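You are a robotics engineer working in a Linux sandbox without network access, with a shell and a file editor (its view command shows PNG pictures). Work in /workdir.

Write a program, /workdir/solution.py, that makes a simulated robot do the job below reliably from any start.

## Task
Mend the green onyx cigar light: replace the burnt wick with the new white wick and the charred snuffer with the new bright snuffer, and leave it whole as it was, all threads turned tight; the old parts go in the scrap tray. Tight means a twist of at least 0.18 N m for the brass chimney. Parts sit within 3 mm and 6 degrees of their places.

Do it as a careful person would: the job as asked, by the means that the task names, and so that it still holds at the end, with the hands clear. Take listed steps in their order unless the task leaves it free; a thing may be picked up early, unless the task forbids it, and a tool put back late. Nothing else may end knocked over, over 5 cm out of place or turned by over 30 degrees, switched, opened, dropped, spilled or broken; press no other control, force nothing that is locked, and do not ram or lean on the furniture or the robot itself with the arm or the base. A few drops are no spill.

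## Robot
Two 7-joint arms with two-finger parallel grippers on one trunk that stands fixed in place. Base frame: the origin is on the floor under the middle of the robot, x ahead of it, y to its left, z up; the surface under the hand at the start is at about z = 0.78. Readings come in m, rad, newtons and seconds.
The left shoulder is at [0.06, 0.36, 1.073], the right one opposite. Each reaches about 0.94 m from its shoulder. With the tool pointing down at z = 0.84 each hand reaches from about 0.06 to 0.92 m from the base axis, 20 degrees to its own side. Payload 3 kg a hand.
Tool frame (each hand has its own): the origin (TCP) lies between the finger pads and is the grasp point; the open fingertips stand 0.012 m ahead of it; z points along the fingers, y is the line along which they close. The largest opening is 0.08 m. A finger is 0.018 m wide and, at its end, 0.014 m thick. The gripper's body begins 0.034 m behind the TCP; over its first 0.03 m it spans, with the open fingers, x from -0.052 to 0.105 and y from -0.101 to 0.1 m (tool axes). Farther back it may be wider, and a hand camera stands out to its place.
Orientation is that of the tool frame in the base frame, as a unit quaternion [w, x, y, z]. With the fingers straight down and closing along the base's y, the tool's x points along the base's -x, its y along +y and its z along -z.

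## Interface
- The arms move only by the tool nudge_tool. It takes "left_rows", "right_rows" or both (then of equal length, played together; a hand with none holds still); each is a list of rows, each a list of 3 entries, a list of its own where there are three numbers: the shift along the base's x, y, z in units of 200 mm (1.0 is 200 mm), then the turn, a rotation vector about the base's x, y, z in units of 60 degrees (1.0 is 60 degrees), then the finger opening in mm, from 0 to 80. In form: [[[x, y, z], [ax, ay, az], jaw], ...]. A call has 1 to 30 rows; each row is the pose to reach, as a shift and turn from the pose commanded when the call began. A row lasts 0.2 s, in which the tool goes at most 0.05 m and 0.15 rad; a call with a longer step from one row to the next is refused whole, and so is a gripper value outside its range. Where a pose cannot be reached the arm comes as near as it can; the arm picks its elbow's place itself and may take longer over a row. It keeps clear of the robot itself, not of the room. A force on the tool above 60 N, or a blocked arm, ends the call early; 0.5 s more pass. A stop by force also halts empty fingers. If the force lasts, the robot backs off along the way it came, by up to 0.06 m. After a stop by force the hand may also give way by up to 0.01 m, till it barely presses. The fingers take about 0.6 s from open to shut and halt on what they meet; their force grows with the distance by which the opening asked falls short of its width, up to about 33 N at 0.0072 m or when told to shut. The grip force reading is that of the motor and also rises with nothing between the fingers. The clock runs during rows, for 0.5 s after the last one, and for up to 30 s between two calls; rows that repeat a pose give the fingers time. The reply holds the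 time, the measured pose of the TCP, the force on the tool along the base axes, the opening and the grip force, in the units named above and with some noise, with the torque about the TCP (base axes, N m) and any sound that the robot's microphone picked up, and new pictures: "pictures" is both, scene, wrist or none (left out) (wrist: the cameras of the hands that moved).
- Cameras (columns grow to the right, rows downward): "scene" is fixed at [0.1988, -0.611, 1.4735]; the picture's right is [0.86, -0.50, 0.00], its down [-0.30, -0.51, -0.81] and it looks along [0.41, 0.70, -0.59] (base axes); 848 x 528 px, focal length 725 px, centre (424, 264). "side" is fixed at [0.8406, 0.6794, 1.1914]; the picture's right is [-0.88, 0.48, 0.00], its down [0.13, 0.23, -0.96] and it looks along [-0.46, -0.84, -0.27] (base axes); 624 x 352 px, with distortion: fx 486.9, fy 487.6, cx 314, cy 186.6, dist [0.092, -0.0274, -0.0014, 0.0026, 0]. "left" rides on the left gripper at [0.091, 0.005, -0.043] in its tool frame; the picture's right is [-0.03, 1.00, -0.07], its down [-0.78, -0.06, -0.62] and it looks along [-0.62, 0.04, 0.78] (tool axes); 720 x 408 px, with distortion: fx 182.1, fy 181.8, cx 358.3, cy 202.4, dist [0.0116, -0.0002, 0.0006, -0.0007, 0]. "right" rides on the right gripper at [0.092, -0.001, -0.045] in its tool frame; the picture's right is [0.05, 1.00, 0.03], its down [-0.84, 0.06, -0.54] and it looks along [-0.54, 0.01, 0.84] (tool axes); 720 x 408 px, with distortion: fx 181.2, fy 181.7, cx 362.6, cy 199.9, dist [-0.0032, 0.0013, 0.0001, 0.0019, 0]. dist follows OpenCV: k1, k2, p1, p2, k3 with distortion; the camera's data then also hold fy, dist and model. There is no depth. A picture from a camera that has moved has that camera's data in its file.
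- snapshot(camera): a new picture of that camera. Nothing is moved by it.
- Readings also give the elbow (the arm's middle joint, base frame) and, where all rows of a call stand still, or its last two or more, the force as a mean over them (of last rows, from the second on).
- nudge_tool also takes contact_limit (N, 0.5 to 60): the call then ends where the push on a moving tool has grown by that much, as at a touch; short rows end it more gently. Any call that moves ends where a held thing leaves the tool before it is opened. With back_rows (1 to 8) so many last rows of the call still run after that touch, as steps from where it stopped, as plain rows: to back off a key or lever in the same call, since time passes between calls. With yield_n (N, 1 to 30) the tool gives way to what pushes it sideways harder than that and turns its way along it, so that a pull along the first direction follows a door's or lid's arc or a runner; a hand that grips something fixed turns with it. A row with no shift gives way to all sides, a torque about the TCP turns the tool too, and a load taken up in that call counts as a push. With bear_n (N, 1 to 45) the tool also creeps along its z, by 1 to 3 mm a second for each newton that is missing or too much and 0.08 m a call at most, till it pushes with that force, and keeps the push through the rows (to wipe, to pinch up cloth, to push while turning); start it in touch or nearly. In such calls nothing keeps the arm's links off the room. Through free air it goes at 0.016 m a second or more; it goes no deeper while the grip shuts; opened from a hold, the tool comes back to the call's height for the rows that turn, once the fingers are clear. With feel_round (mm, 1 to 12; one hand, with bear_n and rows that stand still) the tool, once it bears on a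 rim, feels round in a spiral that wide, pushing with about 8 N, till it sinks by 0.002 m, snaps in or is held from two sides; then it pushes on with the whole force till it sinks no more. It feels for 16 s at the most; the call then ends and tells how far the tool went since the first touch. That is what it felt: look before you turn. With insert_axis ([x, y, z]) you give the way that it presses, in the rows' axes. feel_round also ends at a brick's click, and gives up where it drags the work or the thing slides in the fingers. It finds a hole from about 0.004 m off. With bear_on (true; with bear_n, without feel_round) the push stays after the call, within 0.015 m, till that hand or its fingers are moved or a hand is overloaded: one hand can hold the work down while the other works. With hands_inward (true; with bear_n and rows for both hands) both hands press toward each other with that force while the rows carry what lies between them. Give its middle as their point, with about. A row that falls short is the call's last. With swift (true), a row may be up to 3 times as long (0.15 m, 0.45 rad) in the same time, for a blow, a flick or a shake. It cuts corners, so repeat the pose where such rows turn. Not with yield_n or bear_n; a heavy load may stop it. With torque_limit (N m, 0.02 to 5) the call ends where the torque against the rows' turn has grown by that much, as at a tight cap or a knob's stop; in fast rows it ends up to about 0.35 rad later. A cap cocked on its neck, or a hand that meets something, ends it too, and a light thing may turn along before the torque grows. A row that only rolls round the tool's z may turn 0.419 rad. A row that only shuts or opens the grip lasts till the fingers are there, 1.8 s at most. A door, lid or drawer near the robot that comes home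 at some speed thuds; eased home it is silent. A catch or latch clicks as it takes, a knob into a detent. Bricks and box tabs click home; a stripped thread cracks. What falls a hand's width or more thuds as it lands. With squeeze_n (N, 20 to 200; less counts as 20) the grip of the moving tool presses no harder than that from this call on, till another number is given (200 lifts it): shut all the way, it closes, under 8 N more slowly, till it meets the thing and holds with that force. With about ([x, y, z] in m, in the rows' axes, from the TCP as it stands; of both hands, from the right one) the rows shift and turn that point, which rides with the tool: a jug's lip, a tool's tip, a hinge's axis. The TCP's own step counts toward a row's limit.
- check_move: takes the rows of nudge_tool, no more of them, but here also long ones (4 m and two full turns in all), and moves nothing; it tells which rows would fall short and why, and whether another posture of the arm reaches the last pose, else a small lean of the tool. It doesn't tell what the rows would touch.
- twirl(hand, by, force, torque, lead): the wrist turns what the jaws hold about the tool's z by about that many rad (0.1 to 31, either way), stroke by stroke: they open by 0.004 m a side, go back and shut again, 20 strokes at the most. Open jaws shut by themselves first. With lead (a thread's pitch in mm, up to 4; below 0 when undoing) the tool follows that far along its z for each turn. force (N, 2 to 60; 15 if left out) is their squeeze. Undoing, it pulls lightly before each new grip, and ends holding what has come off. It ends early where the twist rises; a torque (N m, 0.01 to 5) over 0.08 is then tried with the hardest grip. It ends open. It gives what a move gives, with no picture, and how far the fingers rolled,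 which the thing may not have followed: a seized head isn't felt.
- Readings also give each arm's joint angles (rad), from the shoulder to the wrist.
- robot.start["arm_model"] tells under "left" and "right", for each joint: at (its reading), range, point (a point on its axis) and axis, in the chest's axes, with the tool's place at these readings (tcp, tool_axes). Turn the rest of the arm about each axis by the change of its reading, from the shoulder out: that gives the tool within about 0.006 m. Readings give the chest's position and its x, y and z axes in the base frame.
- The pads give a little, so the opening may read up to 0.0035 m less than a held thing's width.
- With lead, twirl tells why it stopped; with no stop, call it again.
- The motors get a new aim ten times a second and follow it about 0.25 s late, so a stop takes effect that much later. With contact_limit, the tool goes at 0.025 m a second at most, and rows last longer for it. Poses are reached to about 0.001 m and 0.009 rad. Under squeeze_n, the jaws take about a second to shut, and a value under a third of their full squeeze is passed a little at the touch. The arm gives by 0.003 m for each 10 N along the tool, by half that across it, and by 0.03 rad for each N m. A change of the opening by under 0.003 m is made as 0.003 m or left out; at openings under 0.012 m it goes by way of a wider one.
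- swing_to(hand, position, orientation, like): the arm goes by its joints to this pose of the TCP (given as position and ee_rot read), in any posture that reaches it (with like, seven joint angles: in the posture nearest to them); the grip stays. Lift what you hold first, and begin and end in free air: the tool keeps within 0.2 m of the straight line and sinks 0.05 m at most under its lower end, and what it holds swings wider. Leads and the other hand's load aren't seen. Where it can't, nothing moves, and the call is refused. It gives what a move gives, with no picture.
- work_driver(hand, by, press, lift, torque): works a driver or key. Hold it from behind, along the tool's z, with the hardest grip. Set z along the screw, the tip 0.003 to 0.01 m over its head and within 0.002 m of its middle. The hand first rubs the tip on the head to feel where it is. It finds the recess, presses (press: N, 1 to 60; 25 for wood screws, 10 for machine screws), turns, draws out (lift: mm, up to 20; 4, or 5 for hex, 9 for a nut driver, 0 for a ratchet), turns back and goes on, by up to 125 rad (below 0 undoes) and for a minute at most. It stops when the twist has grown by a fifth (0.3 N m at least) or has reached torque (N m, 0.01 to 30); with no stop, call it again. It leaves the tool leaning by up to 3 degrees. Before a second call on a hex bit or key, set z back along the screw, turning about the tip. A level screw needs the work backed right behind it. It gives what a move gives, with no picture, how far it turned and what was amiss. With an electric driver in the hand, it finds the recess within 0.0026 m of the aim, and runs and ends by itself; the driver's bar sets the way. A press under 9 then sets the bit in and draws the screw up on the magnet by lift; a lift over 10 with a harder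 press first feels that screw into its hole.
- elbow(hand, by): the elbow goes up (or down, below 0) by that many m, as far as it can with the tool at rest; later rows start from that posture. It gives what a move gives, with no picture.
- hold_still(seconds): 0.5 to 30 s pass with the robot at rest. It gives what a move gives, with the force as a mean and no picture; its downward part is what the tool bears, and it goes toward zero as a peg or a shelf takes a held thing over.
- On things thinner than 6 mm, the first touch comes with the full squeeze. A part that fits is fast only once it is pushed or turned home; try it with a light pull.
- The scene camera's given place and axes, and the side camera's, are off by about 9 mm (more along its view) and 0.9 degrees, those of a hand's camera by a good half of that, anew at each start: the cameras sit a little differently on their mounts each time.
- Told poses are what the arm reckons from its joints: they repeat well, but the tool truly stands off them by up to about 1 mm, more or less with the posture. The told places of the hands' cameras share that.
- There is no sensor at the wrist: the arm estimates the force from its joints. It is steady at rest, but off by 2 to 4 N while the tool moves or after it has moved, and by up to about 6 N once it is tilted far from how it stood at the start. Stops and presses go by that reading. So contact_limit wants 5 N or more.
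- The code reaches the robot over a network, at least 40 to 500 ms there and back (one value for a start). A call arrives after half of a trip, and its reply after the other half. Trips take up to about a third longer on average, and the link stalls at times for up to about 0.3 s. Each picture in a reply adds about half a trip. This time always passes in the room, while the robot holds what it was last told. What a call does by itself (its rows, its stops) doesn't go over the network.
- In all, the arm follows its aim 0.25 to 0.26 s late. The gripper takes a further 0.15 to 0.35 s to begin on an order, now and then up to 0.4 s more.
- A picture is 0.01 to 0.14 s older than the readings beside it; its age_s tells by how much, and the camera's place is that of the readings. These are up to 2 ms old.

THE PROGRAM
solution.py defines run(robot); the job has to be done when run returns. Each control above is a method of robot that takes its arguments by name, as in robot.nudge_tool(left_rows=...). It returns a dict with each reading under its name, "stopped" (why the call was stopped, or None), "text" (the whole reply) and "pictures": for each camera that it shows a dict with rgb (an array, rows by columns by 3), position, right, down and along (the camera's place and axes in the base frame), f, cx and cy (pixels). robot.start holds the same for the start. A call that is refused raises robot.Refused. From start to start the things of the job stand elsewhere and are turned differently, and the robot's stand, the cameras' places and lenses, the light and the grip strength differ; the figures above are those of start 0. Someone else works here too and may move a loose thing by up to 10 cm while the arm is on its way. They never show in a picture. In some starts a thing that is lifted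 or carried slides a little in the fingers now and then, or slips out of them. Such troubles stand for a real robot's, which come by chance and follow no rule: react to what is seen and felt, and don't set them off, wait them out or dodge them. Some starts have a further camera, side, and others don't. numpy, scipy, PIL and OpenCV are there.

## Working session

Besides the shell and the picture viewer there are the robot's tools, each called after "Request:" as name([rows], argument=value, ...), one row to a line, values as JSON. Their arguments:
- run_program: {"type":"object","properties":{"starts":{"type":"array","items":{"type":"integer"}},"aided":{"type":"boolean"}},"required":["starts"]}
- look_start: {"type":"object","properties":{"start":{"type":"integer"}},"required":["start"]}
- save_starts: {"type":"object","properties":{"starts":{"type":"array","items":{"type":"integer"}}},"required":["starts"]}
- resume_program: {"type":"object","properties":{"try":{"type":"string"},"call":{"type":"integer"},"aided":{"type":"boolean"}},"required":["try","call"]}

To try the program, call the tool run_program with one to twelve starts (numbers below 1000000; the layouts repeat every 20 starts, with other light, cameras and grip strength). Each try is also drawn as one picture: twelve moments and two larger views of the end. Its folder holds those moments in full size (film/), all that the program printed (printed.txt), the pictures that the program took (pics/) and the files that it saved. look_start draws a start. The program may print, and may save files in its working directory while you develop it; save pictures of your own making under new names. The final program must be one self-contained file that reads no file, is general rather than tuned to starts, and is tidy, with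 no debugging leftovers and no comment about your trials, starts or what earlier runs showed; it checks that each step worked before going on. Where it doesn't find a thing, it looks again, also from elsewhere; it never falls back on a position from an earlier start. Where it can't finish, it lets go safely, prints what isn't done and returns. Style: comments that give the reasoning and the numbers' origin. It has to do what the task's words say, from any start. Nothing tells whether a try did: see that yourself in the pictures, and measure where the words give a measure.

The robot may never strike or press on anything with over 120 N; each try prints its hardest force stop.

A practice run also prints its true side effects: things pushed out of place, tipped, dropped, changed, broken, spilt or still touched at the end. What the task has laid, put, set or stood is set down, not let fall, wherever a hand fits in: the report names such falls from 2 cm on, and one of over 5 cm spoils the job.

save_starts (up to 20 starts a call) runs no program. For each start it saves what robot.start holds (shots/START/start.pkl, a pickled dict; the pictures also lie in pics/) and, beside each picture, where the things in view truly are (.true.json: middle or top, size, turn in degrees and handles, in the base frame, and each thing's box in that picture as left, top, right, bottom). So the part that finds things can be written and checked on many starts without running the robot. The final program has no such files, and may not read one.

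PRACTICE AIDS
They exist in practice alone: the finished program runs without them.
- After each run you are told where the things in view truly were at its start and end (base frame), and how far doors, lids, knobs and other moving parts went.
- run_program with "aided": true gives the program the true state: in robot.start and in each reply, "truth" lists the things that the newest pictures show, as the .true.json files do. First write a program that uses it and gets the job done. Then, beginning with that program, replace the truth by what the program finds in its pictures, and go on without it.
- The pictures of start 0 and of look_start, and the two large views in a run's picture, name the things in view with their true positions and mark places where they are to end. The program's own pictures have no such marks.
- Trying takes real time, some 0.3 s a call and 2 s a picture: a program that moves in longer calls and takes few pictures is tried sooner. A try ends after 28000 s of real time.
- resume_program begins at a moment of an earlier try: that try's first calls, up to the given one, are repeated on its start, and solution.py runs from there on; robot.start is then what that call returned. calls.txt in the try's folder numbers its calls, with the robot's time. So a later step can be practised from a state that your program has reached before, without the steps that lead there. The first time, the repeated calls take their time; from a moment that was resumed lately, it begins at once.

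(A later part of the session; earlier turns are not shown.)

```bash
cd /workdir && cat src/70_job.py
```

```text
# ----------------------------------------------------------------- the job

class Job:
    # Camera azimuth and lean in degrees, and how far to the hand's own side it looks (m).
    # Both angles vary widely, which is what reveals the camera's mount.
    SURVEY = ((180, -10, 0.06), (120, -10, 0.08), (60, -15, 0.05),
              (150, 20, 0.05), (180, -30, 0.0), (225, 10, 0.02))
    SURE = 0.5              # likeness from close by: parts reach 0.6, other things 0.4
    HOVER = 0.03            # m between the fingertips and a part for the last look
    PITCH = 1.5             # mm a turn: the chimney's thread
    TWIST = 0.3             # N m: the 0.18 asked for, and a margin

    def __init__(self, robot):
        self.rig, self.bench = Rig(robot), Bench()
        self.tight = self.snapped = False

    # --- looking

    def find_board(self):
        pictures = self.rig.robot.start["pictures"]
        views = [View(pictures[name]) for name in ("scene", "left", "right")]
        for ahead in (0.5, 0.6, 0.42):
            for hand in self.rig.hands:     # at the height they start at, which is clear
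                hand.go(Pose((ahead, 0.24 * hand.side, hand.pose.p[2]), tool_down(np.pi, -15 * DEG)))
                views.append(hand.look())
            try:
                self.bench.board.pose, self.bench.board.scale = find_felt(views)
                return
            except Trouble:
                continue
        raise Trouble("the board was not found")

    def use(self, hand):
        """Clears the way for a hand."""
        other = hand.other
        if np.linalg.norm(other.pose.p - other.rest.p) > 0.03:
            Space(self.bench, other).travel(other.rest)
        return hand

    def survey(self, hand):
        """Six views of the whole work place from above its clutter."""
        space, middle, views = Space(self.bench, self.use(hand)), self.bench.board.pose.p, []
        if not hand.load:
            hand.jaw = 0.08
        for azimuth, lean, aside in self.SURVEY:
            pose = aimed(hand, tool_down(hand.side * azimuth * DEG, lean * DEG),
                         middle + (0.03, hand.side * aside, 0), Space.CLUTTER_HEIGHT + 0.03, 0.6)
            nearer = np.arange(0, 0.2, 0.03)
            cost, pose = cheapest(space, [pose + way * unit((hand.rest.p - pose.p) * (1, 1, 0))
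                                          for way in nearer], 0.08, 10 * nearer)
            if np.isfinite(cost):
                space.travel(pose)
                views.append(hand.look())
        if not hand.mount:
            hand.mount = find_mount(views, middle - BOARD_THICKNESS * MM * Z)
            for view in views:
                view.pose = view.told * hand.mount
        return views

    def close_views(self, hand, part, count=2):
        if not hand.mount:
            self.survey(hand)
        space, views = Space(self.bench, self.use(hand)), []
        hand.jaw = 0.08
        for pose in viewpoints(self.bench, hand, part, count):
            space.travel(pose)
            views.append(hand.look())
        return views

    def find_lighter(self, views):
        bench = self.bench
        pose, scale = find_felt(views)
        boards = [fit([bench.board.at(pose * Pose(R=turn(half * Z)), scale)], views, (),
                      0.01, 0.02, (0, 0, 0.1), 0.1) for half in (0, np.pi)]
        board, = max(boards, key=lambda board: match(board, views))
        bench.board.pose, bench.board.scale = board.pose, board.scale
        lighter = bench.lighter.at(Pose(board.outer(LIGHTER_ON_BOARD), board.pose.R), board.scale)
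        bench.set_lighter(best_shift([lighter], views, 0.105, 0.003).pose, board.scale)
        log("board", match([board], views), board.scale / MM, err(board))  # DEV
        self.refit_lighter(views, 0.002, 0.01)

    def refit_lighter(self, views, height=0.0, growth=0.0):
        bench = self.bench
        whole = fit([bench.lighter, *bench.stack], views, [bench.board], 0.003,
                    (0.005, 0.005, height), (0, 0, 0.03), growth)
        log("lighter", match(whole, views), whole[0].scale / MM, (whole[0].pose.p - bench.lighter.pose.p) / MM, err(whole[0]))  # DEV
        if match(whole, views, [bench.board]) < 0.35:
            raise Trouble("the lighter is not where it was")
        bench.board.pose = bench.board.pose + (whole[0].pose.p - bench.lighter.pose.p) * (growth == 0, growth == 0, 1)
        bench.set_lighter(whole[0].pose, whole[0].scale)

    def find_tray(self, views):
        tray, score = find_tray(self.bench, views)
        log("tray", score, err(tray))  # DEV
        if score < self.SURE:
            raise Trouble("the tray was not found")
        self.bench.tray = tray

    def find_things(self, hand):
        bench, views = self.bench, self.survey(hand)
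        self.find_lighter(views)
        self.find_tray(views)
        for part in (bench.new_snuffer, bench.new_wick):
            found = find_part(bench, part, views)
            part.pose = found[0][0].pose if found else None
            log(part.name, [round(s, 2) for _, s in found[:4]], err(part))  # DEV
        self.refit_lighter(views + self.close_views(hand, bench.chimney), 0.002, 0.01)

    def guesses(self, hand, part, views):
        """Where a part may be: where it was, elsewhere in the newest views, or farther off."""
        if part.pose:
            yield part
        for look in (lambda: views, lambda: self.survey(hand), lambda: self.survey(hand.other)):
            wider, tried = look(), []
            for guess, score in find_part(self.bench, part, wider) if wider else ():
                if (score > 0.3 and len(tried) < 3
                        and all(np.linalg.norm(guess.middle - spot) > 0.02 for spot in tried)):
                    tried.append(guess.middle)
                    log("guess", score, err(guess))  # DEV
                    yield guess

    def locate(self, hand, part):
        """Finds a loose part exactly, from close by; returns the views."""
        bench, views = self.bench, []
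        for guess in self.guesses(hand, part, views):
            part.pose = guess.pose
            views[:] = self.close_views(hand, part)
            spot = np.array([*part.middle[:2], bench.floor(part.middle)])
            tries = [try_rest(bench, part, spot, tilt * DEG, views) for tilt in part.rests]
            seen, score = max(tries + [settle(bench, part, views)], key=lambda pair: pair[1])
            log("locate", part.name, [round(s, 2) for _, s in tries], score, tone_step(seen, views), err(seen))  # DEV
            if score > self.SURE:
                part.pose = seen.pose
                return views
            part.pose = None
        raise Trouble(f"the {part.name} was not found")

    # --- taking

    def hover(self, hand, part, pose, views):
        """Goes to just above a grip and looks again; returns the grip as it is then."""
        bench, grip = self.bench, part.pose.inverse() * pose
        top = part.cloud()[:, 2].max()
        hand.jaw = opening(part)
        Space(bench, self.use(hand)).travel(pose + (top + self.HOVER - pose.p[2]) * Z)
        view = hand.look()
        if part in bench.stack:
            self.refit_lighter([view])
        else:
            seen, _ = settle(bench, part, views + [view])
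            score = likeness(bench, seen, [view])
            log("hover", score, (seen.middle - part.middle) / MM, err(seen))  # DEV
            if score < self.SURE / 2:
                raise Trouble(f"the {part.name} has been moved")
            part.pose = seen.pose
        return part.pose * grip

    def grip(self, hand, part, pose):
        short = hand.feel(pose)
        if short > 0.002:
            raise Trouble(f"the fingers met something on the way to the {part.name}")
        off = (hand.pose.p - pose.p) / MM  # DEV
        hand.set_jaw(0)
        log("grip", part.name, hand.name, "pitch", angle_between(-pose.axis, part.pose.axis) / DEG, "off", off, "gap", (hand.gap - 2 * part.grip_radius * part.scale) / MM, hand.reading("contact_force"))  # DEV
        # The pads give, so the gap may read up to 3.5 mm under the width.
        if not -0.0035 < hand.gap - 2 * part.grip_radius * part.scale < 0.0015:
            raise Trouble(f"the fingers did not close on the {part.name}")

    def pull_off(self, hand, hold):
        """Pulls the snuffer off while the other hand holds the chimney down.

        The snuffer's catch is several times stronger than the lighter's weight.
        Both arms are springs, so each is moved by just what it yields to the
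        wanted force, and the lighter stays where it is.
        """
        other, chimney = hand.other, self.bench.chimney
        back = hold + -0.06 * hold.axis
        other.jaw = opening(chimney)
        Space(self.bench, other).travel(back)
        try:
            self.grip(other, chimney, hold)
            height = hand.pose.p[2] - other.pose.p[2]
            for step in [10] + [4] * 11:    # N more each time, up to 54: under the arm's stop at 60
                reply = self.rig.move({h: [h.pose + h.give(sign * step * Z)]
                                       for h, sign in ((hand, 1), (other, -1))})
                parted = hand.pose.p[2] - other.pose.p[2] - height
                log("pull", parted / MM, hand.reading("contact_force"), other.reading("contact_force"))  # DEV
                if "pop" in str(reply.get("heard")) or parted > 0.006 or reply["stopped"]:
                    break
        finally:
            other.set_jaw(opening(chimney))
            other.go(back)

    def unscrew(self, hand):
        for _ in range(3):
            reply = self.rig.call("twirl", hand=hand.name, by=-31, force=60,
                                  lead=-self.PITCH * self.bench.lighter.scale / MM)
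            if "come off" in reply["text"]:
                return
        raise Trouble("the chimney did not come off")

    def take(self, part, goals):
        """Takes a part up with the hand that can best bring it to one of the goals."""
        bench, views, hold = self.bench, [], None
        pulling = part in bench.stack and part.lathe is SNUFFER
        for hand in self.rig.hands:
            if part not in bench.stack:
                views = self.locate(hand, part)
            if pulling:
                cost, pose, hold = plan_pull(bench, hand, part, goals(bench, part))
            else:
                cost, pose = plan_pick(Space(bench, hand, part, others=[]), part, goals(bench, part))
            log("plan", part.name, hand.name, cost)  # DEV
            if pose:
                break
        else:
            raise Trouble(f"no hand can get at the {part.name}")
        before = bench.lighter.pose.p
        pose = self.hover(hand, part, pose, views)
        self.grip(hand, part, pose)
        held = hand.pose.inverse() * part.pose
        held.p[1] = 0       # the fingers centre it between them
        if pulling:
            self.pull_off(hand, hold + (bench.lighter.pose.p - before))
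        elif part is bench.chimney and part in bench.stack:
            self.unscrew(hand)
        hand.load, part.pose = part.at(held), None
        rise = 0.012
        if part in bench.stack:
            bench.stack.remove(part)
            rise += bench.summit() - hand.held().underside
        if hand.feel(hand.pose + max(rise, 0.002) * Z, 0) > 0.003:
            raise Trouble(f"the {part.name} is stuck")
        return self.use(hand)

    # --- putting

    def carry(self, hand, part, goals, over):
        """Brings the held part to just above the best goal; returns the tool's pose there."""
        bench = self.bench
        space = Space(bench, hand)
        cost, pose = plan_put(space, part, hand.load.pose.inverse(), goals(bench, part))
        if not np.isfinite(cost):
            raise Trouble(f"the {hand.name} hand cannot put the {part.name} there")
        space.travel(pose + over * Z)
        return pose

    def let_go(self, hand, part):
        part.pose, hand.load = hand.held().pose, None
        hand.set_jaw(opening(part))
        hand.go(hand.pose + (part.cloud()[:, 2].max() + self.HOVER - hand.pose.p[2]) * Z, 0.01)

    def set_down(self, hand, part, goals):
        pose = self.carry(hand, part, goals, 0.03)
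        view = hand.look()
        log("held", err(hand.held()))  # DEV
        short = hand.feel(pose + -0.005 * Z, 0.012)
        log("set down", short / MM - 5, hand.reading("contact_force"))  # DEV
        self.let_go(hand, part)

    def insert(self, hand, part):
        bench = self.bench
        depth = bench.summit() - bench.seated(part).underside
        pose = self.carry(hand, part, seat_goals, depth + 0.012)
        before = bench.lighter.pose.p
        self.refit_lighter([hand.look()])
        log("held", err(hand.held()))  # DEV
        pose = pose + (bench.lighter.pose.p - before)
        hand.go(pose + (depth + 0.003) * Z)
        short = hand.feel(pose + -0.003 * Z, 0.02) - 0.003
        log("insert", part.name, short / MM, hand.reading("contact_force"))  # DEV
        if short > (part.proud + 2) * part.scale:
            reply = hand.move([hand.pose], bear_n=8, feel_round=4, insert_axis=[0, 0, -1])
            short = hand.pose.p[2] - pose.p[2]
            log("felt", (hand.pose.p - pose.p) / MM, reply["text"][-300:])  # DEV
        if short > (part.proud + 2) * part.scale:
            raise Trouble(f"the {part.name} did not go in")
        if part is bench.chimney:
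            self.tighten(hand)
        self.let_go(hand, part)
        bench.stack.append(part)
        part.pose = bench.seated(part).pose

    def tighten(self, hand):
        for _ in range(2):
            z = hand.pose.p[2]  # DEV
            reply = self.rig.call("twirl", hand=hand.name, by=31, force=20, torque=self.TWIST,
                                  lead=self.PITCH * self.bench.lighter.scale / MM)
            log("tighten", (hand.pose.p[2] - z) / MM, brief(reply))  # DEV
            if reply["stopped"]:
                break

    def press(self, hand, part):
        bench = self.bench
        space = Space(bench, hand, part)
        knob = part.outer(part.lathe.top * Z) + FINGERTIP * Z
        _, pose = cheapest(space, [Pose(knob, tool_down(roll)) for roll in ROLLS], 0)
        Space(bench, hand).travel(pose + 0.015 * Z)
        hand.set_jaw(0)
        hand.feel(pose + -0.003 * Z)
        for _ in range(12):
            reply = hand.move([hand.pose + hand.give(-5 * Z)])
            log("press", (hand.pose.p - pose.p) / MM, hand.reading("contact_force"))  # DEV
            if "snap" in str(reply.get("heard")) or hand.reading("contact_force")[2] > 50:
                break
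        hand.go(pose + self.HOVER * Z, 0.01)

    def run(self):
        bench = self.bench
        self.find_board()
        self.find_things(self.rig.right)
        for part, goals in ((bench.old_snuffer, tray_goals), (bench.chimney, parking_goals),
                            (bench.collar, parking_goals), (bench.old_wick, tray_goals)):
            self.set_down(self.take(part, goals), part, goals)
        for part in (bench.new_wick, bench.collar, bench.chimney, bench.new_snuffer):
            hand = self.take(part, seat_goals)
            self.insert(hand, part)
        self.press(hand, part)
        self.refit_lighter(self.close_views(hand, part))
        self.use(hand.other)


def seat_goals(bench, part):
    return [(0.0, bench.seated(part).pose)]


def run(robot):
    Job(robot).run()
```

```bash
cd /workdir && cat src/40_cameras.py src/45_fitting.py src/47_search.py; cat dev/wrap.py dev/build.py dev/calls.py
```

```text
# ----------------------------------------------------------------- cameras

class View:
    """One picture with its camera. A hand's view also knows the gripper in it."""

    def __init__(self, picture, mount=None, screens=()):
        self.rgb = np.ascontiguousarray(picture["rgb"], np.uint8)
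        u, _, vt = np.linalg.svd(np.array([picture[key] for key in ("right", "down", "along")]).T)
        self.told = Pose(picture["position"], u @ vt)
        self.pose = self.told * (mount or Pose())
        self.focal = np.array([picture["f"], picture.get("fy", picture["f"])], float)
        self.centre = np.array([picture["cx"], picture["cy"]], float)
        self.distortion = np.array(picture.get("dist", np.zeros(5)), float)
        self.screens = list(screens)

    def project(self, points):
        """Pixels of points; far outside the picture where the lens model ends."""
        local = self.pose.inner(points)
        depth = np.maximum(local[..., 2], 1e-4)
        x, y = local[..., 0] / depth, local[..., 1] / depth
        k1, k2, p1, p2, k3 = self.distortion
        r2 = x * x + y * y
        gain = 1 + r2 * (k1 + r2 * (k2 + r2 * k3))
        pixels = np.stack([x * gain + 2 * p1 * x * y + p2 * (r2 + 2 * x * x),
                           y * gain + 2 * p2 * x * y + p1 * (r2 + 2 * y * y)], -1)
        # Beyond 58 degrees off the axis the polynomial may fold back.
        return np.where(r2[..., None] < 2.6, pixels * self.focal + self.centre, -1000)

    def shows(self, pixels):
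        return ((pixels > 2) & (pixels < np.array(self.rgb.shape[1::-1]) - 3)).all(-1)

    @staticmethod
    def read(image, pixels):
        """An image's values at a table of pixels; 0 outside."""
        return cv2.remap(image, pixels.astype(np.float32), None, cv2.INTER_LINEAR)

    @cached_property
    def gradients(self):
        """The colour gradient's products xx, yy and xy at each pixel.

        The root of the brightness makes edges in shadow count as well.
        """
        image = cv2.GaussianBlur(np.sqrt(self.rgb.astype(np.float32) + 10), None, 0.6)
        gx, gy = (cv2.Scharr(image, -1, *order) / 32 for order in ((1, 0), (0, 1)))
        return np.dstack([(gx * gx).sum(2), (gy * gy).sum(2), (gx * gy).sum(2)])

    @cached_property
    def grain(self):
        """The gradient that noise and plain textures reach; an edge has more."""
        return max(2.5 * float(np.sqrt(np.median(self.gradients[::3, ::3, :2].sum(2)))), 0.2)

    @cached_property
    def bearings(self):
        """Cosine and sine of twice the edge's angle, fading out where there is no edge.

        Compared with an expected edge this gives 1 on a match and 0 on average
        in clutter, however strong.
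        """
        xx, yy, xy = cv2.split(cv2.GaussianBlur(self.gradients, None, 0.6))
        return np.dstack([xx - yy, 2 * xy]) / (xx + yy + self.grain ** 2)[..., None]

    @cached_property
    def green(self):
        """Felt: hues from 90 to 185 degrees leave room for any colour cast."""
        hsv = cv2.cvtColor(cv2.blur(self.rgb, (3, 3)), cv2.COLOR_RGB2HSV)
        return cv2.inRange(hsv, (45, 35, 20), (92, 255, 255)) // 255


def level_grid(centre, half, step):
    """A square table of points on the level plane through centre."""
    offsets = np.arange(-half, half, step)
    return centre + grid(offsets, offsets, [0.0]).reshape(len(offsets), -1, 3)


def disc(radius):
    return cv2.getStructuringElement(cv2.MORPH_ELLIPSE, (2 * int(radius) + 1,) * 2)


def find_mount(views, centre):
    """How a hand's camera truly sits against its told place, from its own pictures.

    Two lines of sight to one spot must meet. The spots are matched in pictures
    redrawn as from above, where wood grain looks alike from all sides.
    """
    sift = cv2.SIFT_create(2500, contrastThreshold=0.012, enable_precise_upscale=True)
    plane = level_grid(centre, 0.33, MM)
    spots = []
    for view in views:
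        pixels = view.project(plane)
        above = view.read(cv2.cvtColor(view.rgb, cv2.COLOR_RGB2GRAY), pixels)
        keys, marks = sift.detectAndCompute(
            above, cv2.erode(view.shows(pixels).astype("u1"), np.ones((15, 15))))
        if len(keys) > 10:
            points = plane[0, 0] + MM * np.array([(key.pt[1], key.pt[0], 0) for key in keys])
            spots.append((view.told, unit(view.pose.inner(points)), marks))
    pairs = [(a.p, a.R, rays_a[best.queryIdx], b.p, b.R, rays_b[best.trainIdx])
             for (a, rays_a, marks_a), (b, rays_b, marks_b) in itertools.combinations(spots, 2)
             for best, second in cv2.BFMatcher().knnMatch(marks_a, marks_b, k=2)
             if best.distance < 0.75 * second.distance]
    if len(pairs) < 60:
        raise Trouble("the hand's pictures have too little in common")
    pa, Ra, ray_a, pb, Rb, ray_b = map(np.array, zip(*pairs))

    def misses(x):
        """The angle by which each pair of lines misses."""
        a = np.einsum("nij,nj->ni", Ra, ray_a @ turn(x[3:]).T)
        b = np.einsum("nij,nj->ni", Rb, ray_b @ turn(x[3:]).T)
        base = pb - pa + (Rb - Ra) @ x[:3]
        return (np.cross(a, b) * base).sum(1) / np.sqrt(
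            (np.cross(a, base) ** 2 + np.cross(b, base) ** 2).sum(1) + 1e-12)

    x = np.zeros(6)
    for gate, noise in ((0.08, 0.01), (0.02, 0.003), (0.008, 0.0015)):     # false matches drop out
        good = abs(misses(x)) < gate
        x = least_squares(lambda x: misses(x)[good], x, loss="cauchy", f_scale=noise).x
    log("mount", len(pairs), good.sum(), x[:3] / MM, x[3:] / DEG, np.median(abs(misses(x)[good])) * 1000)  # DEV
    return Pose(x[:3], turn(x[3:]))


def find_felt(views):
    """Roughly, the board's pose and scale, from its green felt.

    Its height is the one at which the views agree best on where the green is.
    """
    def votes(z, step):
        plane = level_grid(np.array([0.6, 0, z]), 0.55, step)     # all that the arms reach
        pixels = [view.project(plane) for view in views]
        return (plane, sum(view.read(view.green, p).astype(int) for view, p in zip(views, pixels)),
                sum(view.shows(p) for view, p in zip(views, pixels)))

    def felt(green, shown, step):
        """The largest green patch; pieces that a thing on the board parts count as one."""
        mask = cv2.morphologyEx(((green >= 2) & (2 * green > shown)).astype("u1"),
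                                cv2.MORPH_OPEN, disc(0.012 / step))
        labels = cv2.connectedComponents(cv2.dilate(mask, disc(0.06 / step)))[1]
        return mask & (labels == np.bincount(labels.ravel(), mask.ravel()).argmax())

    def agreement(z):
        _, green, shown = votes(z, 0.008)
        near = cv2.dilate(felt(green, shown, 0.008), disc(10)) > 0
        return (green * (green - 1))[near].sum() / ((green * (shown - 1))[near].sum() + 500)

    plane, green, shown = votes(max(np.arange(0.6, 0.95, 0.006), key=agreement), 0.003)
    points = plane[felt(green, shown, 0.003) > 0]
    if len(points) * 0.003 ** 2 < 0.02:     # m2: a quarter of the felt
        raise Trouble("the green board is not in sight")
    corners = cv2.boxPoints(cv2.minAreaRect(points[:, :2].astype(np.float32)))
    long_side = max(corners[1] - corners[0], corners[2] - corners[1], key=np.linalg.norm)
    scale = float(np.linalg.norm(long_side)) / FELT_LENGTH
    if not 0.8 < scale / MM < 1.2:          # a wrong height would show as a wrong size
        raise Trouble("the green patch does not have the board's size")
    yaw = np.arctan2(long_side[1], long_side[0]) % np.pi - np.pi / 2
    return Pose((*corners.mean(0), points[0, 2]), turn(yaw * Z)), scale


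# ------------------------------------------------- fitting shapes to edges

def seen_edges(things, view, screens):
    """The things' edges that a view shows: points, pixels, normals in the picture, weights.

    An edge counts by the length that it shows, and little unless it is an
    outline: brass against brass is faint.
    """
    eye, found = view.pose.p, []
    for thing in things:
        others = [other for other in things if other is not thing]
        points, ways = thing.edges(eye, [*view.screens, *screens, *others])
        weights = (np.linalg.norm(np.cross(ways, unit(points - eye)), axis=1)
                   * np.where(thing.hides(points, 2 * points - eye), 0.25, 1))
        found.append((points, ways, weights))
    points, ways, weights = map(np.concatenate, zip(*found))
    pixels = view.project(points)
    normals = unit(view.project(points + 1e-4 * ways) - pixels)[:, ::-1] * (1, -1)
    shown = view.shows(pixels)
    return points[shown], pixels[shown], normals[shown], weights[shown]


def doubled(normals):
    return np.stack([normals[:, 0] ** 2 - normals[:, 1] ** 2, 2 * normals.prod(1)], -1)


def match(things, views, screens=()):
    """How well the views bear the things' edges out: about 0 by chance, 1 at best."""
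    total, count = 0, 10      # a few edges prove little
    for view in views:
        _, pixels, normals, weights = seen_edges(things, view, screens)
        if len(pixels):
            total += weights @ (view.read(view.bearings, pixels[None])[0] * doubled(normals)).sum(1)
            count += weights.sum()
    return float(total / count)


def nearest_edges(view, pixels, normals, window):
    """How far along each normal the picture has an edge, and how sure that is (0 to 1)."""
    offsets = np.arange(-np.ceil(2.5 * window), np.ceil(2.5 * window) + 0.1, 0.5)
    xx, yy, xy = cv2.split(view.read(view.gradients, pixels[:, None]
                                     + offsets[:, None] * normals[:, None]))
    cosine, sine = doubled(normals).T[..., None]
    strength = cv2.blur((xx - yy) * cosine + 2 * xy * sine - 0.4 * (xx + yy), (3, 1))
    before, here, after = strength[:, :-2], strength[:, 1:-1], strength[:, 2:]
    peaks = (here > before) & (here >= after) & (here > 0)
    found = offsets[1:-1] + 0.25 * (after - before) / np.where(peaks, 2 * here - before - after, np.inf)
    weights = peaks * here / (abs(here) + view.grain ** 2) * np.exp(-0.5 * (found / window) ** 2)
    total = weights.sum(1)
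    return (weights * found).sum(1) / (total + 1e-9), total / (total + 0.4)


def fit(things, views, screens, reach, shift, rotation=(0, 0, 0), growth=0.0):
    """Copies of the things, moved as one till their edges lie on those in the views.

    Edges are first sought within reach (m), then ever more narrowly. shift (m),
    rotation (rad) and growth say how far each is expected to be off; 0 holds it.
    """
    spread = np.array([*np.broadcast_to(shift, 3), *rotation, growth])
    moved = np.zeros(7)
    for stage in range(9):
        centre = np.vstack([thing.cloud() for thing in things]).mean(0)
        matrix, vector = np.eye(7), -moved
        for view in views:
            points, pixels, normals, weights = seen_edges(things, view, screens)
            if not len(points):
                continue
            # Pixels that each edge moves for a shift of its point along x, y and z.
            slopes = ((view.project(points[:, None] + 1e-4 * np.eye(3)) - pixels[:, None])
                      * normals[:, None]).sum(2).clip(-1, 1) / 1e-4
            pixels_per_m = np.median(np.linalg.norm(slopes, axis=1))
            noise = np.hypot(0.7, 0.3 * MM * pixels_per_m)      # of the picture and of the shape
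            window = max(noise, reach * 0.65 ** stage * pixels_per_m)
            offsets, sure = nearest_edges(view, pixels, normals, window)
            arms = points - centre
            rows = np.c_[slopes, np.cross(arms, slopes), (arms * slopes).sum(1)] * spread
            weighted = rows.T * sure * weights / (4 * noise ** 2)   # some 4 neighbours err alike
            matrix, vector = matrix + weighted @ rows, vector + weighted @ offsets
        step = np.linalg.solve(matrix, vector)
        moved = moved + step
        step = step * spread
        R, gain = turn(step[3:6]), 1 + step[6]
        things = [thing.at(Pose(centre + step[:3] + gain * R @ (thing.pose.p - centre),
                                R @ thing.pose.R), gain * thing.scale) for thing in things]
    return things


# --------------------------------------------------------------- searching

def best_shift(variants, views, reach, step):
    """Of all variants of a thing and all level shifts within reach, the best match."""
    shifts = level_grid(np.zeros(3), reach, step).reshape(-1, 3)
    scores = []
    for thing in variants:
        total, count = np.zeros(len(shifts)), 10
        for view in views:
            points, _, normals, weights = (a[::2] for a in seen_edges([thing], view, ()))
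            if len(points):
                bearings = view.read(view.bearings, view.project(points + shifts[:, None]))
                total += bearings.reshape(len(shifts), -1) @ (weights[:, None] * doubled(normals)).ravel()
                count += weights.sum()
        scores.append(total / count)
    variant, shift = np.unravel_index(np.argmax(scores), np.shape(scores))
    return variants[variant].at(variants[variant].pose + shifts[shift])


def peaks(scores, spacing, count):
    """Indices of the highest local peaks of a table."""
    rows, columns = np.nonzero((scores == cv2.dilate(scores, disc(spacing))) & (scores > 0))
    return sorted(zip(rows, columns), key=lambda index: -scores[index])[:count]


def in_most_views(views, plane, measure):
    """A measure of the pictures redrawn on a plane, as reached in most views of each spot."""
    values = []
    for view in views:
        pixels = view.project(plane)
        picture = cv2.remap(view.rgb, pixels.astype(np.float32), None, cv2.INTER_LINEAR,
                            borderMode=cv2.BORDER_REPLICATE)
        values.append(np.where(view.shows(pixels), measure(picture), np.inf))
    values = np.sort(values, 0)
    count = np.isfinite(values).sum(0)
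    return np.where(count >= 2, np.take_along_axis(values, count[None] // 3, 0)[0], 0).astype("f4")


def work_area(bench, step):
    """Spots on the board and the table, and which lie near enough to hold a thing."""
    plane = level_grid(bench.board.pose.p, 0.4, step)
    plane[..., 2] = bench.floor(plane)
    # Things start up to 7 cm beside the board and may be moved by 10 more.
    return plane, (abs(bench.board.inner(plane)[..., :2]) < BOARD_HALF + 170).all(-1)


def find_tray(bench, views):
    """The tray, sought by its rim round the greyest patches; and its match."""
    def greyness(rgb):
        return np.maximum(0, 100 - cv2.cvtColor(rgb, cv2.COLOR_RGB2HSV)[..., 1].astype(float))

    plane, near = work_area(bench, 0.005)
    grey = cv2.blur(in_most_views(views, plane + 0.01 * Z, greyness), (17, 17)) * near
    screens, found = bench.things(bench.tray), []
    for index in peaks(grey, 10, 3):
        variants = [bench.tray.at(Pose(plane[index], turn(yaw * DEG * Z)), bench.board.scale)
                    for yaw in range(0, 180, 5)]
        tray = fit([best_shift(variants, views, 0.03, 0.003)], views, screens,
                   0.005, (0.01, 0.01, 0.0001), (0, 0, 0.1))
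        found.append((tray[0], match(tray, views, screens)))
    return max(found, key=lambda pair: pair[1], default=(None, 0))


def tone_step(part, views):
    """By how much the part's middle has more of its tone than the ground round it."""
    steps = []
    for view in views:
        sight = unit(part.middle - view.pose.p)
        ring = np.array([turn(sight * angle * DEG) @ unit(np.cross(sight, X))
                         for angle in range(0, 360, 20)]) * part.scale
        pixels = view.project(part.middle + [0.6 * part.grip_radius * ring,
                                             (part.lathe.radius + 9) * ring])
        if view.shows(pixels).all():
            inner, outer = np.median(np.log(view.read(view.rgb, pixels) + 15.0) @ part.tone, 1)
            steps.append(inner - outer)
    return float(np.median(steps)) if steps else 0.0


def likeness(bench, part, views):
    """The match of a part's edges, raised or lowered by up to 0.25 for its tone."""
    return match([part], views, bench.things(part)) + 0.25 * np.tanh(tone_step(part, views) / 0.5)


def settle(bench, part, views):
    """A loose part fitted to the views, and its likeness."""
    tipping = 0.1 if np.sin(part.pose.tilt) > 0.2 else 0.01       # what stands, stands straight
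    part = fit([part], views, bench.things(part), 0.002,
               (0.005, 0.005, 0.001), (tipping, tipping, 0.2))[0]
    return part, likeness(bench, part, views)


def try_rest(bench, part, spot, tilt, views):
    """The part as it best rests with this tilt near a spot, and its likeness."""
    # Headings so close that the part's ends move by under 6 mm from one to the next.
    headings = np.arange(0, 360, 600 // part.lathe.top) * DEG if np.sin(tilt) > 0.1 else [0.0]
    variants = [part.resting(spot, tilt, azimuth) for azimuth in headings]
    return settle(bench, best_shift(variants, views, 0.011, 0.002), views)


def blobs(table, radius):
    """How much a table falls off to all sides of each cell; ridges and steps give nothing."""
    smooth = cv2.GaussianBlur(table, None, 0.7 * radius)
    xx, yy, xy = (cv2.Sobel(smooth, -1, *order) for order in ((2, 0), (0, 2), (1, 1)))
    return -(xx + yy) / 2 - np.hypot((xx - yy) / 2, xy)


def find_part(bench, part, views, count=5):
    """Likely places of a loose part with their likenesses, the best first.

    Its shape is tried, in all ways that it can rest, where a blob at its height
    stands out from the ground in most views, by the part's tone or by any.
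    """
    def tone(rgb):
        return cv2.morphologyEx((np.log(rgb + 15.0) @ part.tone).astype("f4"),
                                cv2.MORPH_TOPHAT, disc(12))

    def contrast(rgb):
        ground = cv2.medianBlur(rgb, 35)        # 7 cm: twice the widest part
        return np.linalg.norm(np.sqrt(rgb + 10.0) - np.sqrt(ground + 10.0), axis=2)

    step = 0.002
    plane, near = work_area(bench, step)
    found = []
    for tilt in np.array(part.rests) * DEG:
        lift = part.resting(np.zeros(3), tilt).middle
        spots = []
        for cue in (tone, contrast):
            table = blobs(in_most_views(views, plane + lift, cue), part.lathe.radius * MM / step)
            tops = np.array([plane[index] for index in peaks(table * near, 5, 60)]).reshape(-1, 3)
            covered = np.any([thing.hides(tops + lift, plane[0, 0] + 100 * Z)
                              for thing in bench.things(part)], 0)
            spots += [spot for spot in tops[~covered][:count]
                      if all(np.linalg.norm(spot - other) > 0.006 for other in spots)]
        found += [try_rest(bench, part, spot, tilt, views) for spot in spots]
    return sorted(found, key=lambda pair: -pair[1])
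import pickle, traceback, time as _time
np.set_printoptions(precision=2, suppress=True, linewidth=200)
_LOG=[]; _CALLS=[]; ECHO=True
def log(*a):
    s=f'[{len(_CALLS)}] '+' '.join(f'{x:.2f}' if isinstance(x,(float,np.floating)) else str(x) for x in a); _LOG.append(s)
    if ECHO: print(s)
def brief(r): return ' | '.join(l for l in r['text'].split('\n') if not l.startswith(('left_','chest','right_')))
def err(t):
    """estimate minus newest truth (mm), tilts"""
    if t is None or not t.pose: return ''
    name={'lighter':'onyx cigar light body','board':'green job board','collar':'steel wick collar','chimney':'brass chimney'}.get(t.name,t.name)
    for i,c in enumerate(_CALLS[::-1]):
        for x in (c[2].get('truth') or []) if c[0]=='snapshot' else []:
            if x['name']==name:
                if hasattr(t,'lathe'): return f"E{(t.outer(t.lathe.top/2*Z)-x['centre'])/MM} tilt {t.pose.tilt/DEG:.0f}/{x['tilt']} age{i}"
                return f"E{(t.pose.p-[*x['centre'][:2],x['foot_top_z'][0]+(name[:5]=='green')*11.5*t.scale])/MM}"
    return ''
class _Rec:
    def __init__(s,r): s.r=r; s.start=r.start; s.Refused=r.Refused; s.first=s.slim(r.start)
    def slim(s,rep):
        rep=dict(rep); rep['pictures']={k:{**p,'rgb':cv2.imencode('.png',np.asarray(p['rgb']))[1]} for k,p in (rep.get('pictures') or {}).items()}; return rep
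    def __getattr__(s,n):
        def f(**kw):
            try: rep=getattr(s.r,n)(**kw)
            except s.Refused as e: log('REFUSED',n,e); raise
            _CALLS.append((n,kw,s.slim(rep)))
            if rep.get('stopped') or rep.get('heard'): log('  ->',n,str(rep.get('stopped'))[:110],rep.get('heard') or '')
            return rep
        return f
_run=globals().get('run')
def run(robot):
    global ECHO
    ECHO=False; r=_Rec(robot); t=_time.process_time()
    try: _run(r)
    except Exception: print(traceback.format_exc()[-900:])
    finally:
        log('cpu',_time.process_time()-t)
        open('log.txt','w').write('\n'.join(_LOG)+'\n'); pickle.dump((r.first,_CALLS),open('calls.pkl','wb'))
"""build.py [final] [extra.py]: src/*.py -> solution.py (dev build keeps '# DEV' lines and records replies)"""
import sys,glob
final='final' in sys.argv
s=''.join(open(f).read() for f in sorted(glob.glob('/workdir/src/*.py')))
if final: s=''.join(l for l in s.splitlines(True) if not l.rstrip().endswith('# DEV'))
else:
    for f in sys.argv[1:]: s+='\n\n'+open(f).read()
    s+='\n\n'+open('/workdir/dev/wrap.py').read()
    open('/workdir/dev/sol.py','w').write(s)
open('/workdir/solution.py','w').write(s); print(len(s.splitlines()),'lines')
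import sys,pickle,numpy as np
np.set_printoptions(precision=1,suppress=True,linewidth=200)
first,C=pickle.load(open(f'/workdir/runs/{sys.argv[1]}/calls.pkl','rb'))
for i in range(int(sys.argv[2]),min(len(C),int(sys.argv[3]))+1):
    n,kw,r=C[i-1]; o=f'{i} {n}'
    for h in('right','left'):
        if h+'_rows' in kw or kw.get('hand')==h:
            R=kw.get(h+'_rows'); o+=f' {h[0]}'+(f' n{len(R)} d{np.array(R[-1][0])*200} w{np.array(R[-1][1])*60} j{R[-1][2]:.0f}' if R else '')+f" t{r['time']:.0f} p{np.array(r[h+'_position'])*1000} F{r[h+'_contact_force']} g{r[h+'_finger_gap']*1000:.1f}/{r[h+'_gripper_force']}"
            if 'q' in sys.argv: o+=f" q{r[h+'_joint angles']}"
    print(o,' | '.join(l for l in r['text'].split('\n') if not l.startswith(('left_','chest','right_','time','pict')))[:260] if 't' in sys.argv else '')
```

```bash
cd /workdir && ls runs | tail -30; cat runs/017_start2/log.txt; cat runs/017_start0/log.txt; cat dev/rec.py
```

```text
002_start0
003_start12
004_start11
005_start11
006_start11
007_start11
008_start11
009_start11
010_start11
011_start11
012_start11
013_start11
014_start11
015_start0
015_start14
016_start0
016_start1
016_start12
016_start13
016_start19
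016_start2
016_start5
016_start7
017_start0
017_start2
[17] mount 1558 1159 [-2.26  3.73 -4.92] [ 0.41 -0.13  0.04] 0.83
[17] board 0.81 1.03 E[ 0.48  2.91 -0.79]
[17] lighter 0.67 1.02 [-1.34  1.22  1.26] E[0.06 0.56 0.3 ]
[17] tray 0.79 E[-1.38 -0.78  0.29]
[17] bright snuffer [np.float64(0.9), np.float64(0.9), np.float64(0.78), np.float64(0.61)] E[-1.43  1.64  0.13] tilt 0/0 age0
[17] white wick [np.float64(0.47), np.float64(0.35), np.float64(0.34), np.float64(0.33)] E[-1.37 -0.27  0.56] tilt 0/0 age0
[22] lighter 0.68 1.01 [-0.08 -0.11  0.59] E[-0.02  0.45  0.9 ]
[22] plan charred snuffer right 5.01
[24] lighter 0.65 1.01 [-0.53 -0.33  0.  ] E[-0.55  0.12  0.9 ]
[26] grip charred snuffer right pitch 20.00 off [ 0.24 -0.13 -0.06] gap -1.47 [ 2.7 -0.8  1. ]
[30] grip chimney left pitch 90.00 off [-0.27  0.44 -0.41] gap -0.68 [-1.  -0.5  0.9]
[31] pull 0.00 [ 1.9  0.2 -3.3] [-2.9  0.4  3.8]
[32] pull 0.00 [ 3.9  0.9 -9. ] [-4.5  0.7  5.8]
[33] pull 0.00 [  2.    0.9 -12.2] [-2.8 -0.1  7.2]
[34] pull -0.10 [  2.7   0.1 -15.4] [-3.2 -0.3  8.6]
[35] pull -0.30 [  3.1   0.6 -17.1] [-4.3  0.5 11.5]
[36] pull -0.30 [  4.6  -0.5 -19.5] [-5.   1.  12.1]
[37] pull 0.10 [  6.3  -0.3 -21.9] [-7.2  1.6 14.5]
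[38] pull 0.30 [  6.7  -0.3 -23.4] [-7.9  1.9 16. ]
[39] pull 0.50 [  6.8   0.  -23.8] [-8.8  2.9 18. ]
[40] pull 1.40 [  6.9  -0.1 -24.4] [-8.7  2.5 18.1]
[41] pull 2.10 [  6.3  -0.7 -24.8] [-8.7  2.2 19.3]
[42] pull 4.00 [  5.7  -1.  -25.4] [-7.2  1.7 18.9]
[48]   -> nudge_tool stopped in row 8 (right hand): the force on the tool passed its limit at 69 N (the readings are from after the 
[48] cpu 38.69
[17] mount 1442 1141 [ 3.16  5.88 -0.33] [ 0.35  0.17 -0.51] 0.75
[17] board 0.74 1.05 E[ 0.82  0.31 -0.89]
[17] lighter 0.68 1.05 [-0.26 -0.22  0.99] E[0.04 0.15 0.2 ]
[17] tray 0.84 E[0.62 0.76 0.18]
[17] bright snuffer [np.float64(0.71), np.float64(0.71), np.float64(0.6), np.float64(0.6)] E[-0.02 -0.57  0.01] tilt 0/0 age0
[17] white wick [np.float64(0.64), np.float64(0.55), np.float64(0.37), np.float64(0.35)] E[-0.75  0.6   0.26] tilt 90/90 age0
[21] lighter 0.69 1.05 [-0.16 -0.2   0.26] E[-0.12 -0.05  0.46]
[21] plan charred snuffer right 5.09
[24] lighter 0.65 1.05 [ 0.42 -0.12  0.  ] E[ 0.3  -0.16  0.46]
[26] grip charred snuffer right pitch 20.00 off [ 0.   -0.35 -0.03] gap -1.39 [1.8 2.6 2. ]
[30] grip chimney left pitch 90.00 off [0.26 0.07 0.31] gap -0.63 [-2.5 -2.1 -2.8]
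[31] pull 0.10 [ 4.9  2.6 -5.1] [-3.3 -1.6 -1.5]
[32] pull -0.20 [ 5.9  3.3 -7.1] [-7.1 -0.8  2.7]
[33] pull -0.20 [ 6.6  3.8 -9.3] [-6.2 -1.8  2.5]
[34] pull -0.10 [  6.5   4.3 -11.3] [-5.7 -2.3  4.5]
[35]   -> nudge_tool None pop
[35] pull 8.10 [1.9 2.1 0.7] [-5.4 -2.6  5.4]
[43] held E[ 0.06 -0.72 -0.44] tilt 1/1 age0
[44]   -> nudge_tool stopped in row 12 (right hand): the force on the tool changed by as much as was asked; the commanded pose now  
[44] set down -0.18 [-0.1 -0.7  1.8]
[46] plan chimney right 1.54
[48] lighter 0.68 1.05 [-0.89 -0.29  0.  ] E[ 0.4  -0.45  0.46]
[50] grip chimney right pitch 0.00 off [-0.1   0.55 -0.43] gap -0.23 [0.9 1.8 1. ]
[52]   -> twirl it has come off its thread and is still held 
[54] REFUSED nudge_tool row 1 steps farther than a row can; nothing moved
[54] cpu 42.11
import sys,pickle,glob,time; sys.path.insert(0,'/workdir/dev')
from sol import *
def fat(rep):
    rep=dict(rep); rep['pictures']={k:{**p,'rgb':cv2.imdecode(p['rgb'],1)} for k,p in rep['pictures'].items()}; return rep
def load(d):
    """start, list of dict(call,cam,pic,tool,gap,truth)"""
    first,calls=pickle.load(open(f'/workdir/runs/{d}/calls.pkl','rb')); st=dict(first); T={t['name']:t for t in first.get('truth') or []}; S=[]
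    for i,(n,kw,rep) in enumerate(calls):
        st.update(rep); T.update({t['name']:t for t in rep.get('truth') or []})
        for k,p in fat(rep)['pictures'].items():
            tool=Pose(st[k+'_position'],Rotation.from_quat(np.roll(st[k+'_ee_rot'],-1)).as_matrix()) if k in('left','right') else None
            S.append(dict(call=i+1,cam=k,pic=p,tool=tool,gap=st.get(k+'_finger_gap'),truth=dict(T),st=dict(st)))
    return fat(first),S
def view(s,mount=None): return View(s['pic'],mount,[gripper(s['tool'],s['gap'])] if s['tool'] else [])
def sheet(ims,cols,f='/workdir/v/a.jpg'):
    H=max(i.shape[0] for i in ims);W=max(i.shape[1] for i in ims); ims=[cv2.copyMakeBorder(i,0,H-i.shape[0],0,W-i.shape[1],0) for i in ims]
    while len(ims)%cols: ims.append(ims[0]*0)
    cv2.imwrite(f,np.vstack([np.hstack(ims[i:i+cols]) for i in range(0,len(ims),cols)]),[cv2.IMWRITE_JPEG_QUALITY,92])
def overlay(v,things,size=360,screens=(),label='',pad=1.25):
    c=v.project(np.vstack([t.cloud() for t in things])); c=c[c[:,0]>-900]
    if not len(c): return np.zeros((size,size,3),'u1')
    m=(c.min(0)+c.max(0))/2; k=size/(np.ptp(c,axis=0).max()*pad)
    im=cv2.warpAffine(v.rgb[...,::-1],np.array([[k,0,size/2-k*m[0]],[0,k,size/2-k*m[1]]]),(size,size),flags=cv2.INTER_CUBIC)
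    for t in things:
        P,_=t.edges(v.pose.p,[o for o in things if o is not t]+v.screens+list(screens))
        for p in (v.project(P)-m)*k+size/2: cv2.circle(im,tuple((p*8).astype(int)),8,(255,0,255),-1,cv2.LINE_AA,3)
    cv2.putText(im,str(label),(3,14),0,.5,(0,0,255),1); return im
import os
def survey(d):
    """calibrated survey views of an x_survey run + truth bench"""
    st,S=load(d); T=S[-1]['truth']; b=Bench(); o=T['onyx cigar light body']; g=T['green job board']; s=max(g['size'])/403
    b.set_lighter(Pose([*o['centre'][:2],o['foot_top_z'][0]],turn((o['yaw']+90)*DEG*Z)),s); b.board.pose=Pose([*g['centre'][:2],o['foot_top_z'][0]],b.lighter.pose.R); b.board.scale=s
    f=f'/workdir/runs/{d}/mount.pkl'
    if not os.path.exists(f):
        M={k:find_mount([view(x) for x in S[i:i+6]],b.board.pose.p-.011*Z) for k,i in(('left',2),('right',8))}; pickle.dump({k:(m.p,m.R) for k,m in M.items()},open(f,'wb'))
    M={k:Pose(*m) for k,m in pickle.load(open(f,'rb')).items()}
    return b,[view(x,M[x['cam']]) for x in S[2:]],S[2:]
RUNS=[f'016_start{i}' for i in(0,1,2,5,7,12,13,19)]
def gridim(im,x0,y0,k,step=10,lab=2):
    """rows = first coord from x0, cols = second from y0, k px per mm"""
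    im=np.ascontiguousarray(im.clip(0,255).astype('u1')); o=im.copy()
    for i in range(int(np.ceil(x0/step)),int((x0+im.shape[0]/k)/step)+1):
        r=int(round((i*step-x0)*k)); cv2.line(o,(0,r),(im.shape[1],r),(255,255,255),1)
    for i in range(int(np.ceil(y0/step)),int((y0+im.shape[1]/k)/step)+1):
        r=int(round((i*step-y0)*k)); cv2.line(o,(r,0),(r,im.shape[0]),(255,255,255),1)
    im=cv2.addWeighted(im,.8,o,.2,0)
    for i in range(-400,400,step*lab):
        cv2.putText(im,str(i),(0,int((i-x0)*k)+4),0,.38,(0,0,255)); cv2.putText(im,str(i),(int((i-y0)*k)-10,10),0,.38,(0,0,255))
    return im
def refine(make,x,cases,rounds=2,free=None):
    """coordinate descent on profile numbers; cases = [[part,views,screens]]"""
    x=np.array(x,float)
    def put(x):
        L=make(x)
        for c in cases: c[0]=c[0].at(c[0].pose); c[0].shapes=(*c[0].shapes[:-1],L); c[0].lathe=L
    def cost(x):
        put(x); t=n=0
        for p,V,sc in cases:
            for v in V:
                P,px,nr,w=seen_edges([p],v,sc)
                if not len(P): continue
                k=v.focal[0]/np.linalg.norm(P.mean(0)-v.pose.p)*MM; win=max(1,.7*k); o,s=nearest_edges(v,px,nr,win); t+=(w*s*np.exp(-.5*(o/(.6*win))**2)).sum()*k; n+=w.sum()*k
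        return -t/n
    for r in range(rounds):
        for i in free or range(len(x)):
            ds=np.array([-.8,-.4,-.2,0,.2,.4,.8])/(1+r*.5); cs=[cost(x+d*np.eye(len(x))[i])+.002*abs(d) for d in ds]; x[i]+=ds[np.argmin(cs)]
        print(round(cost(x),3),x)
        for c in cases: c[0]=fit([c[0]],c[1],c[2],.001,(.003,.003,.0005),(.03,.03,.1))[0]
    return x
```

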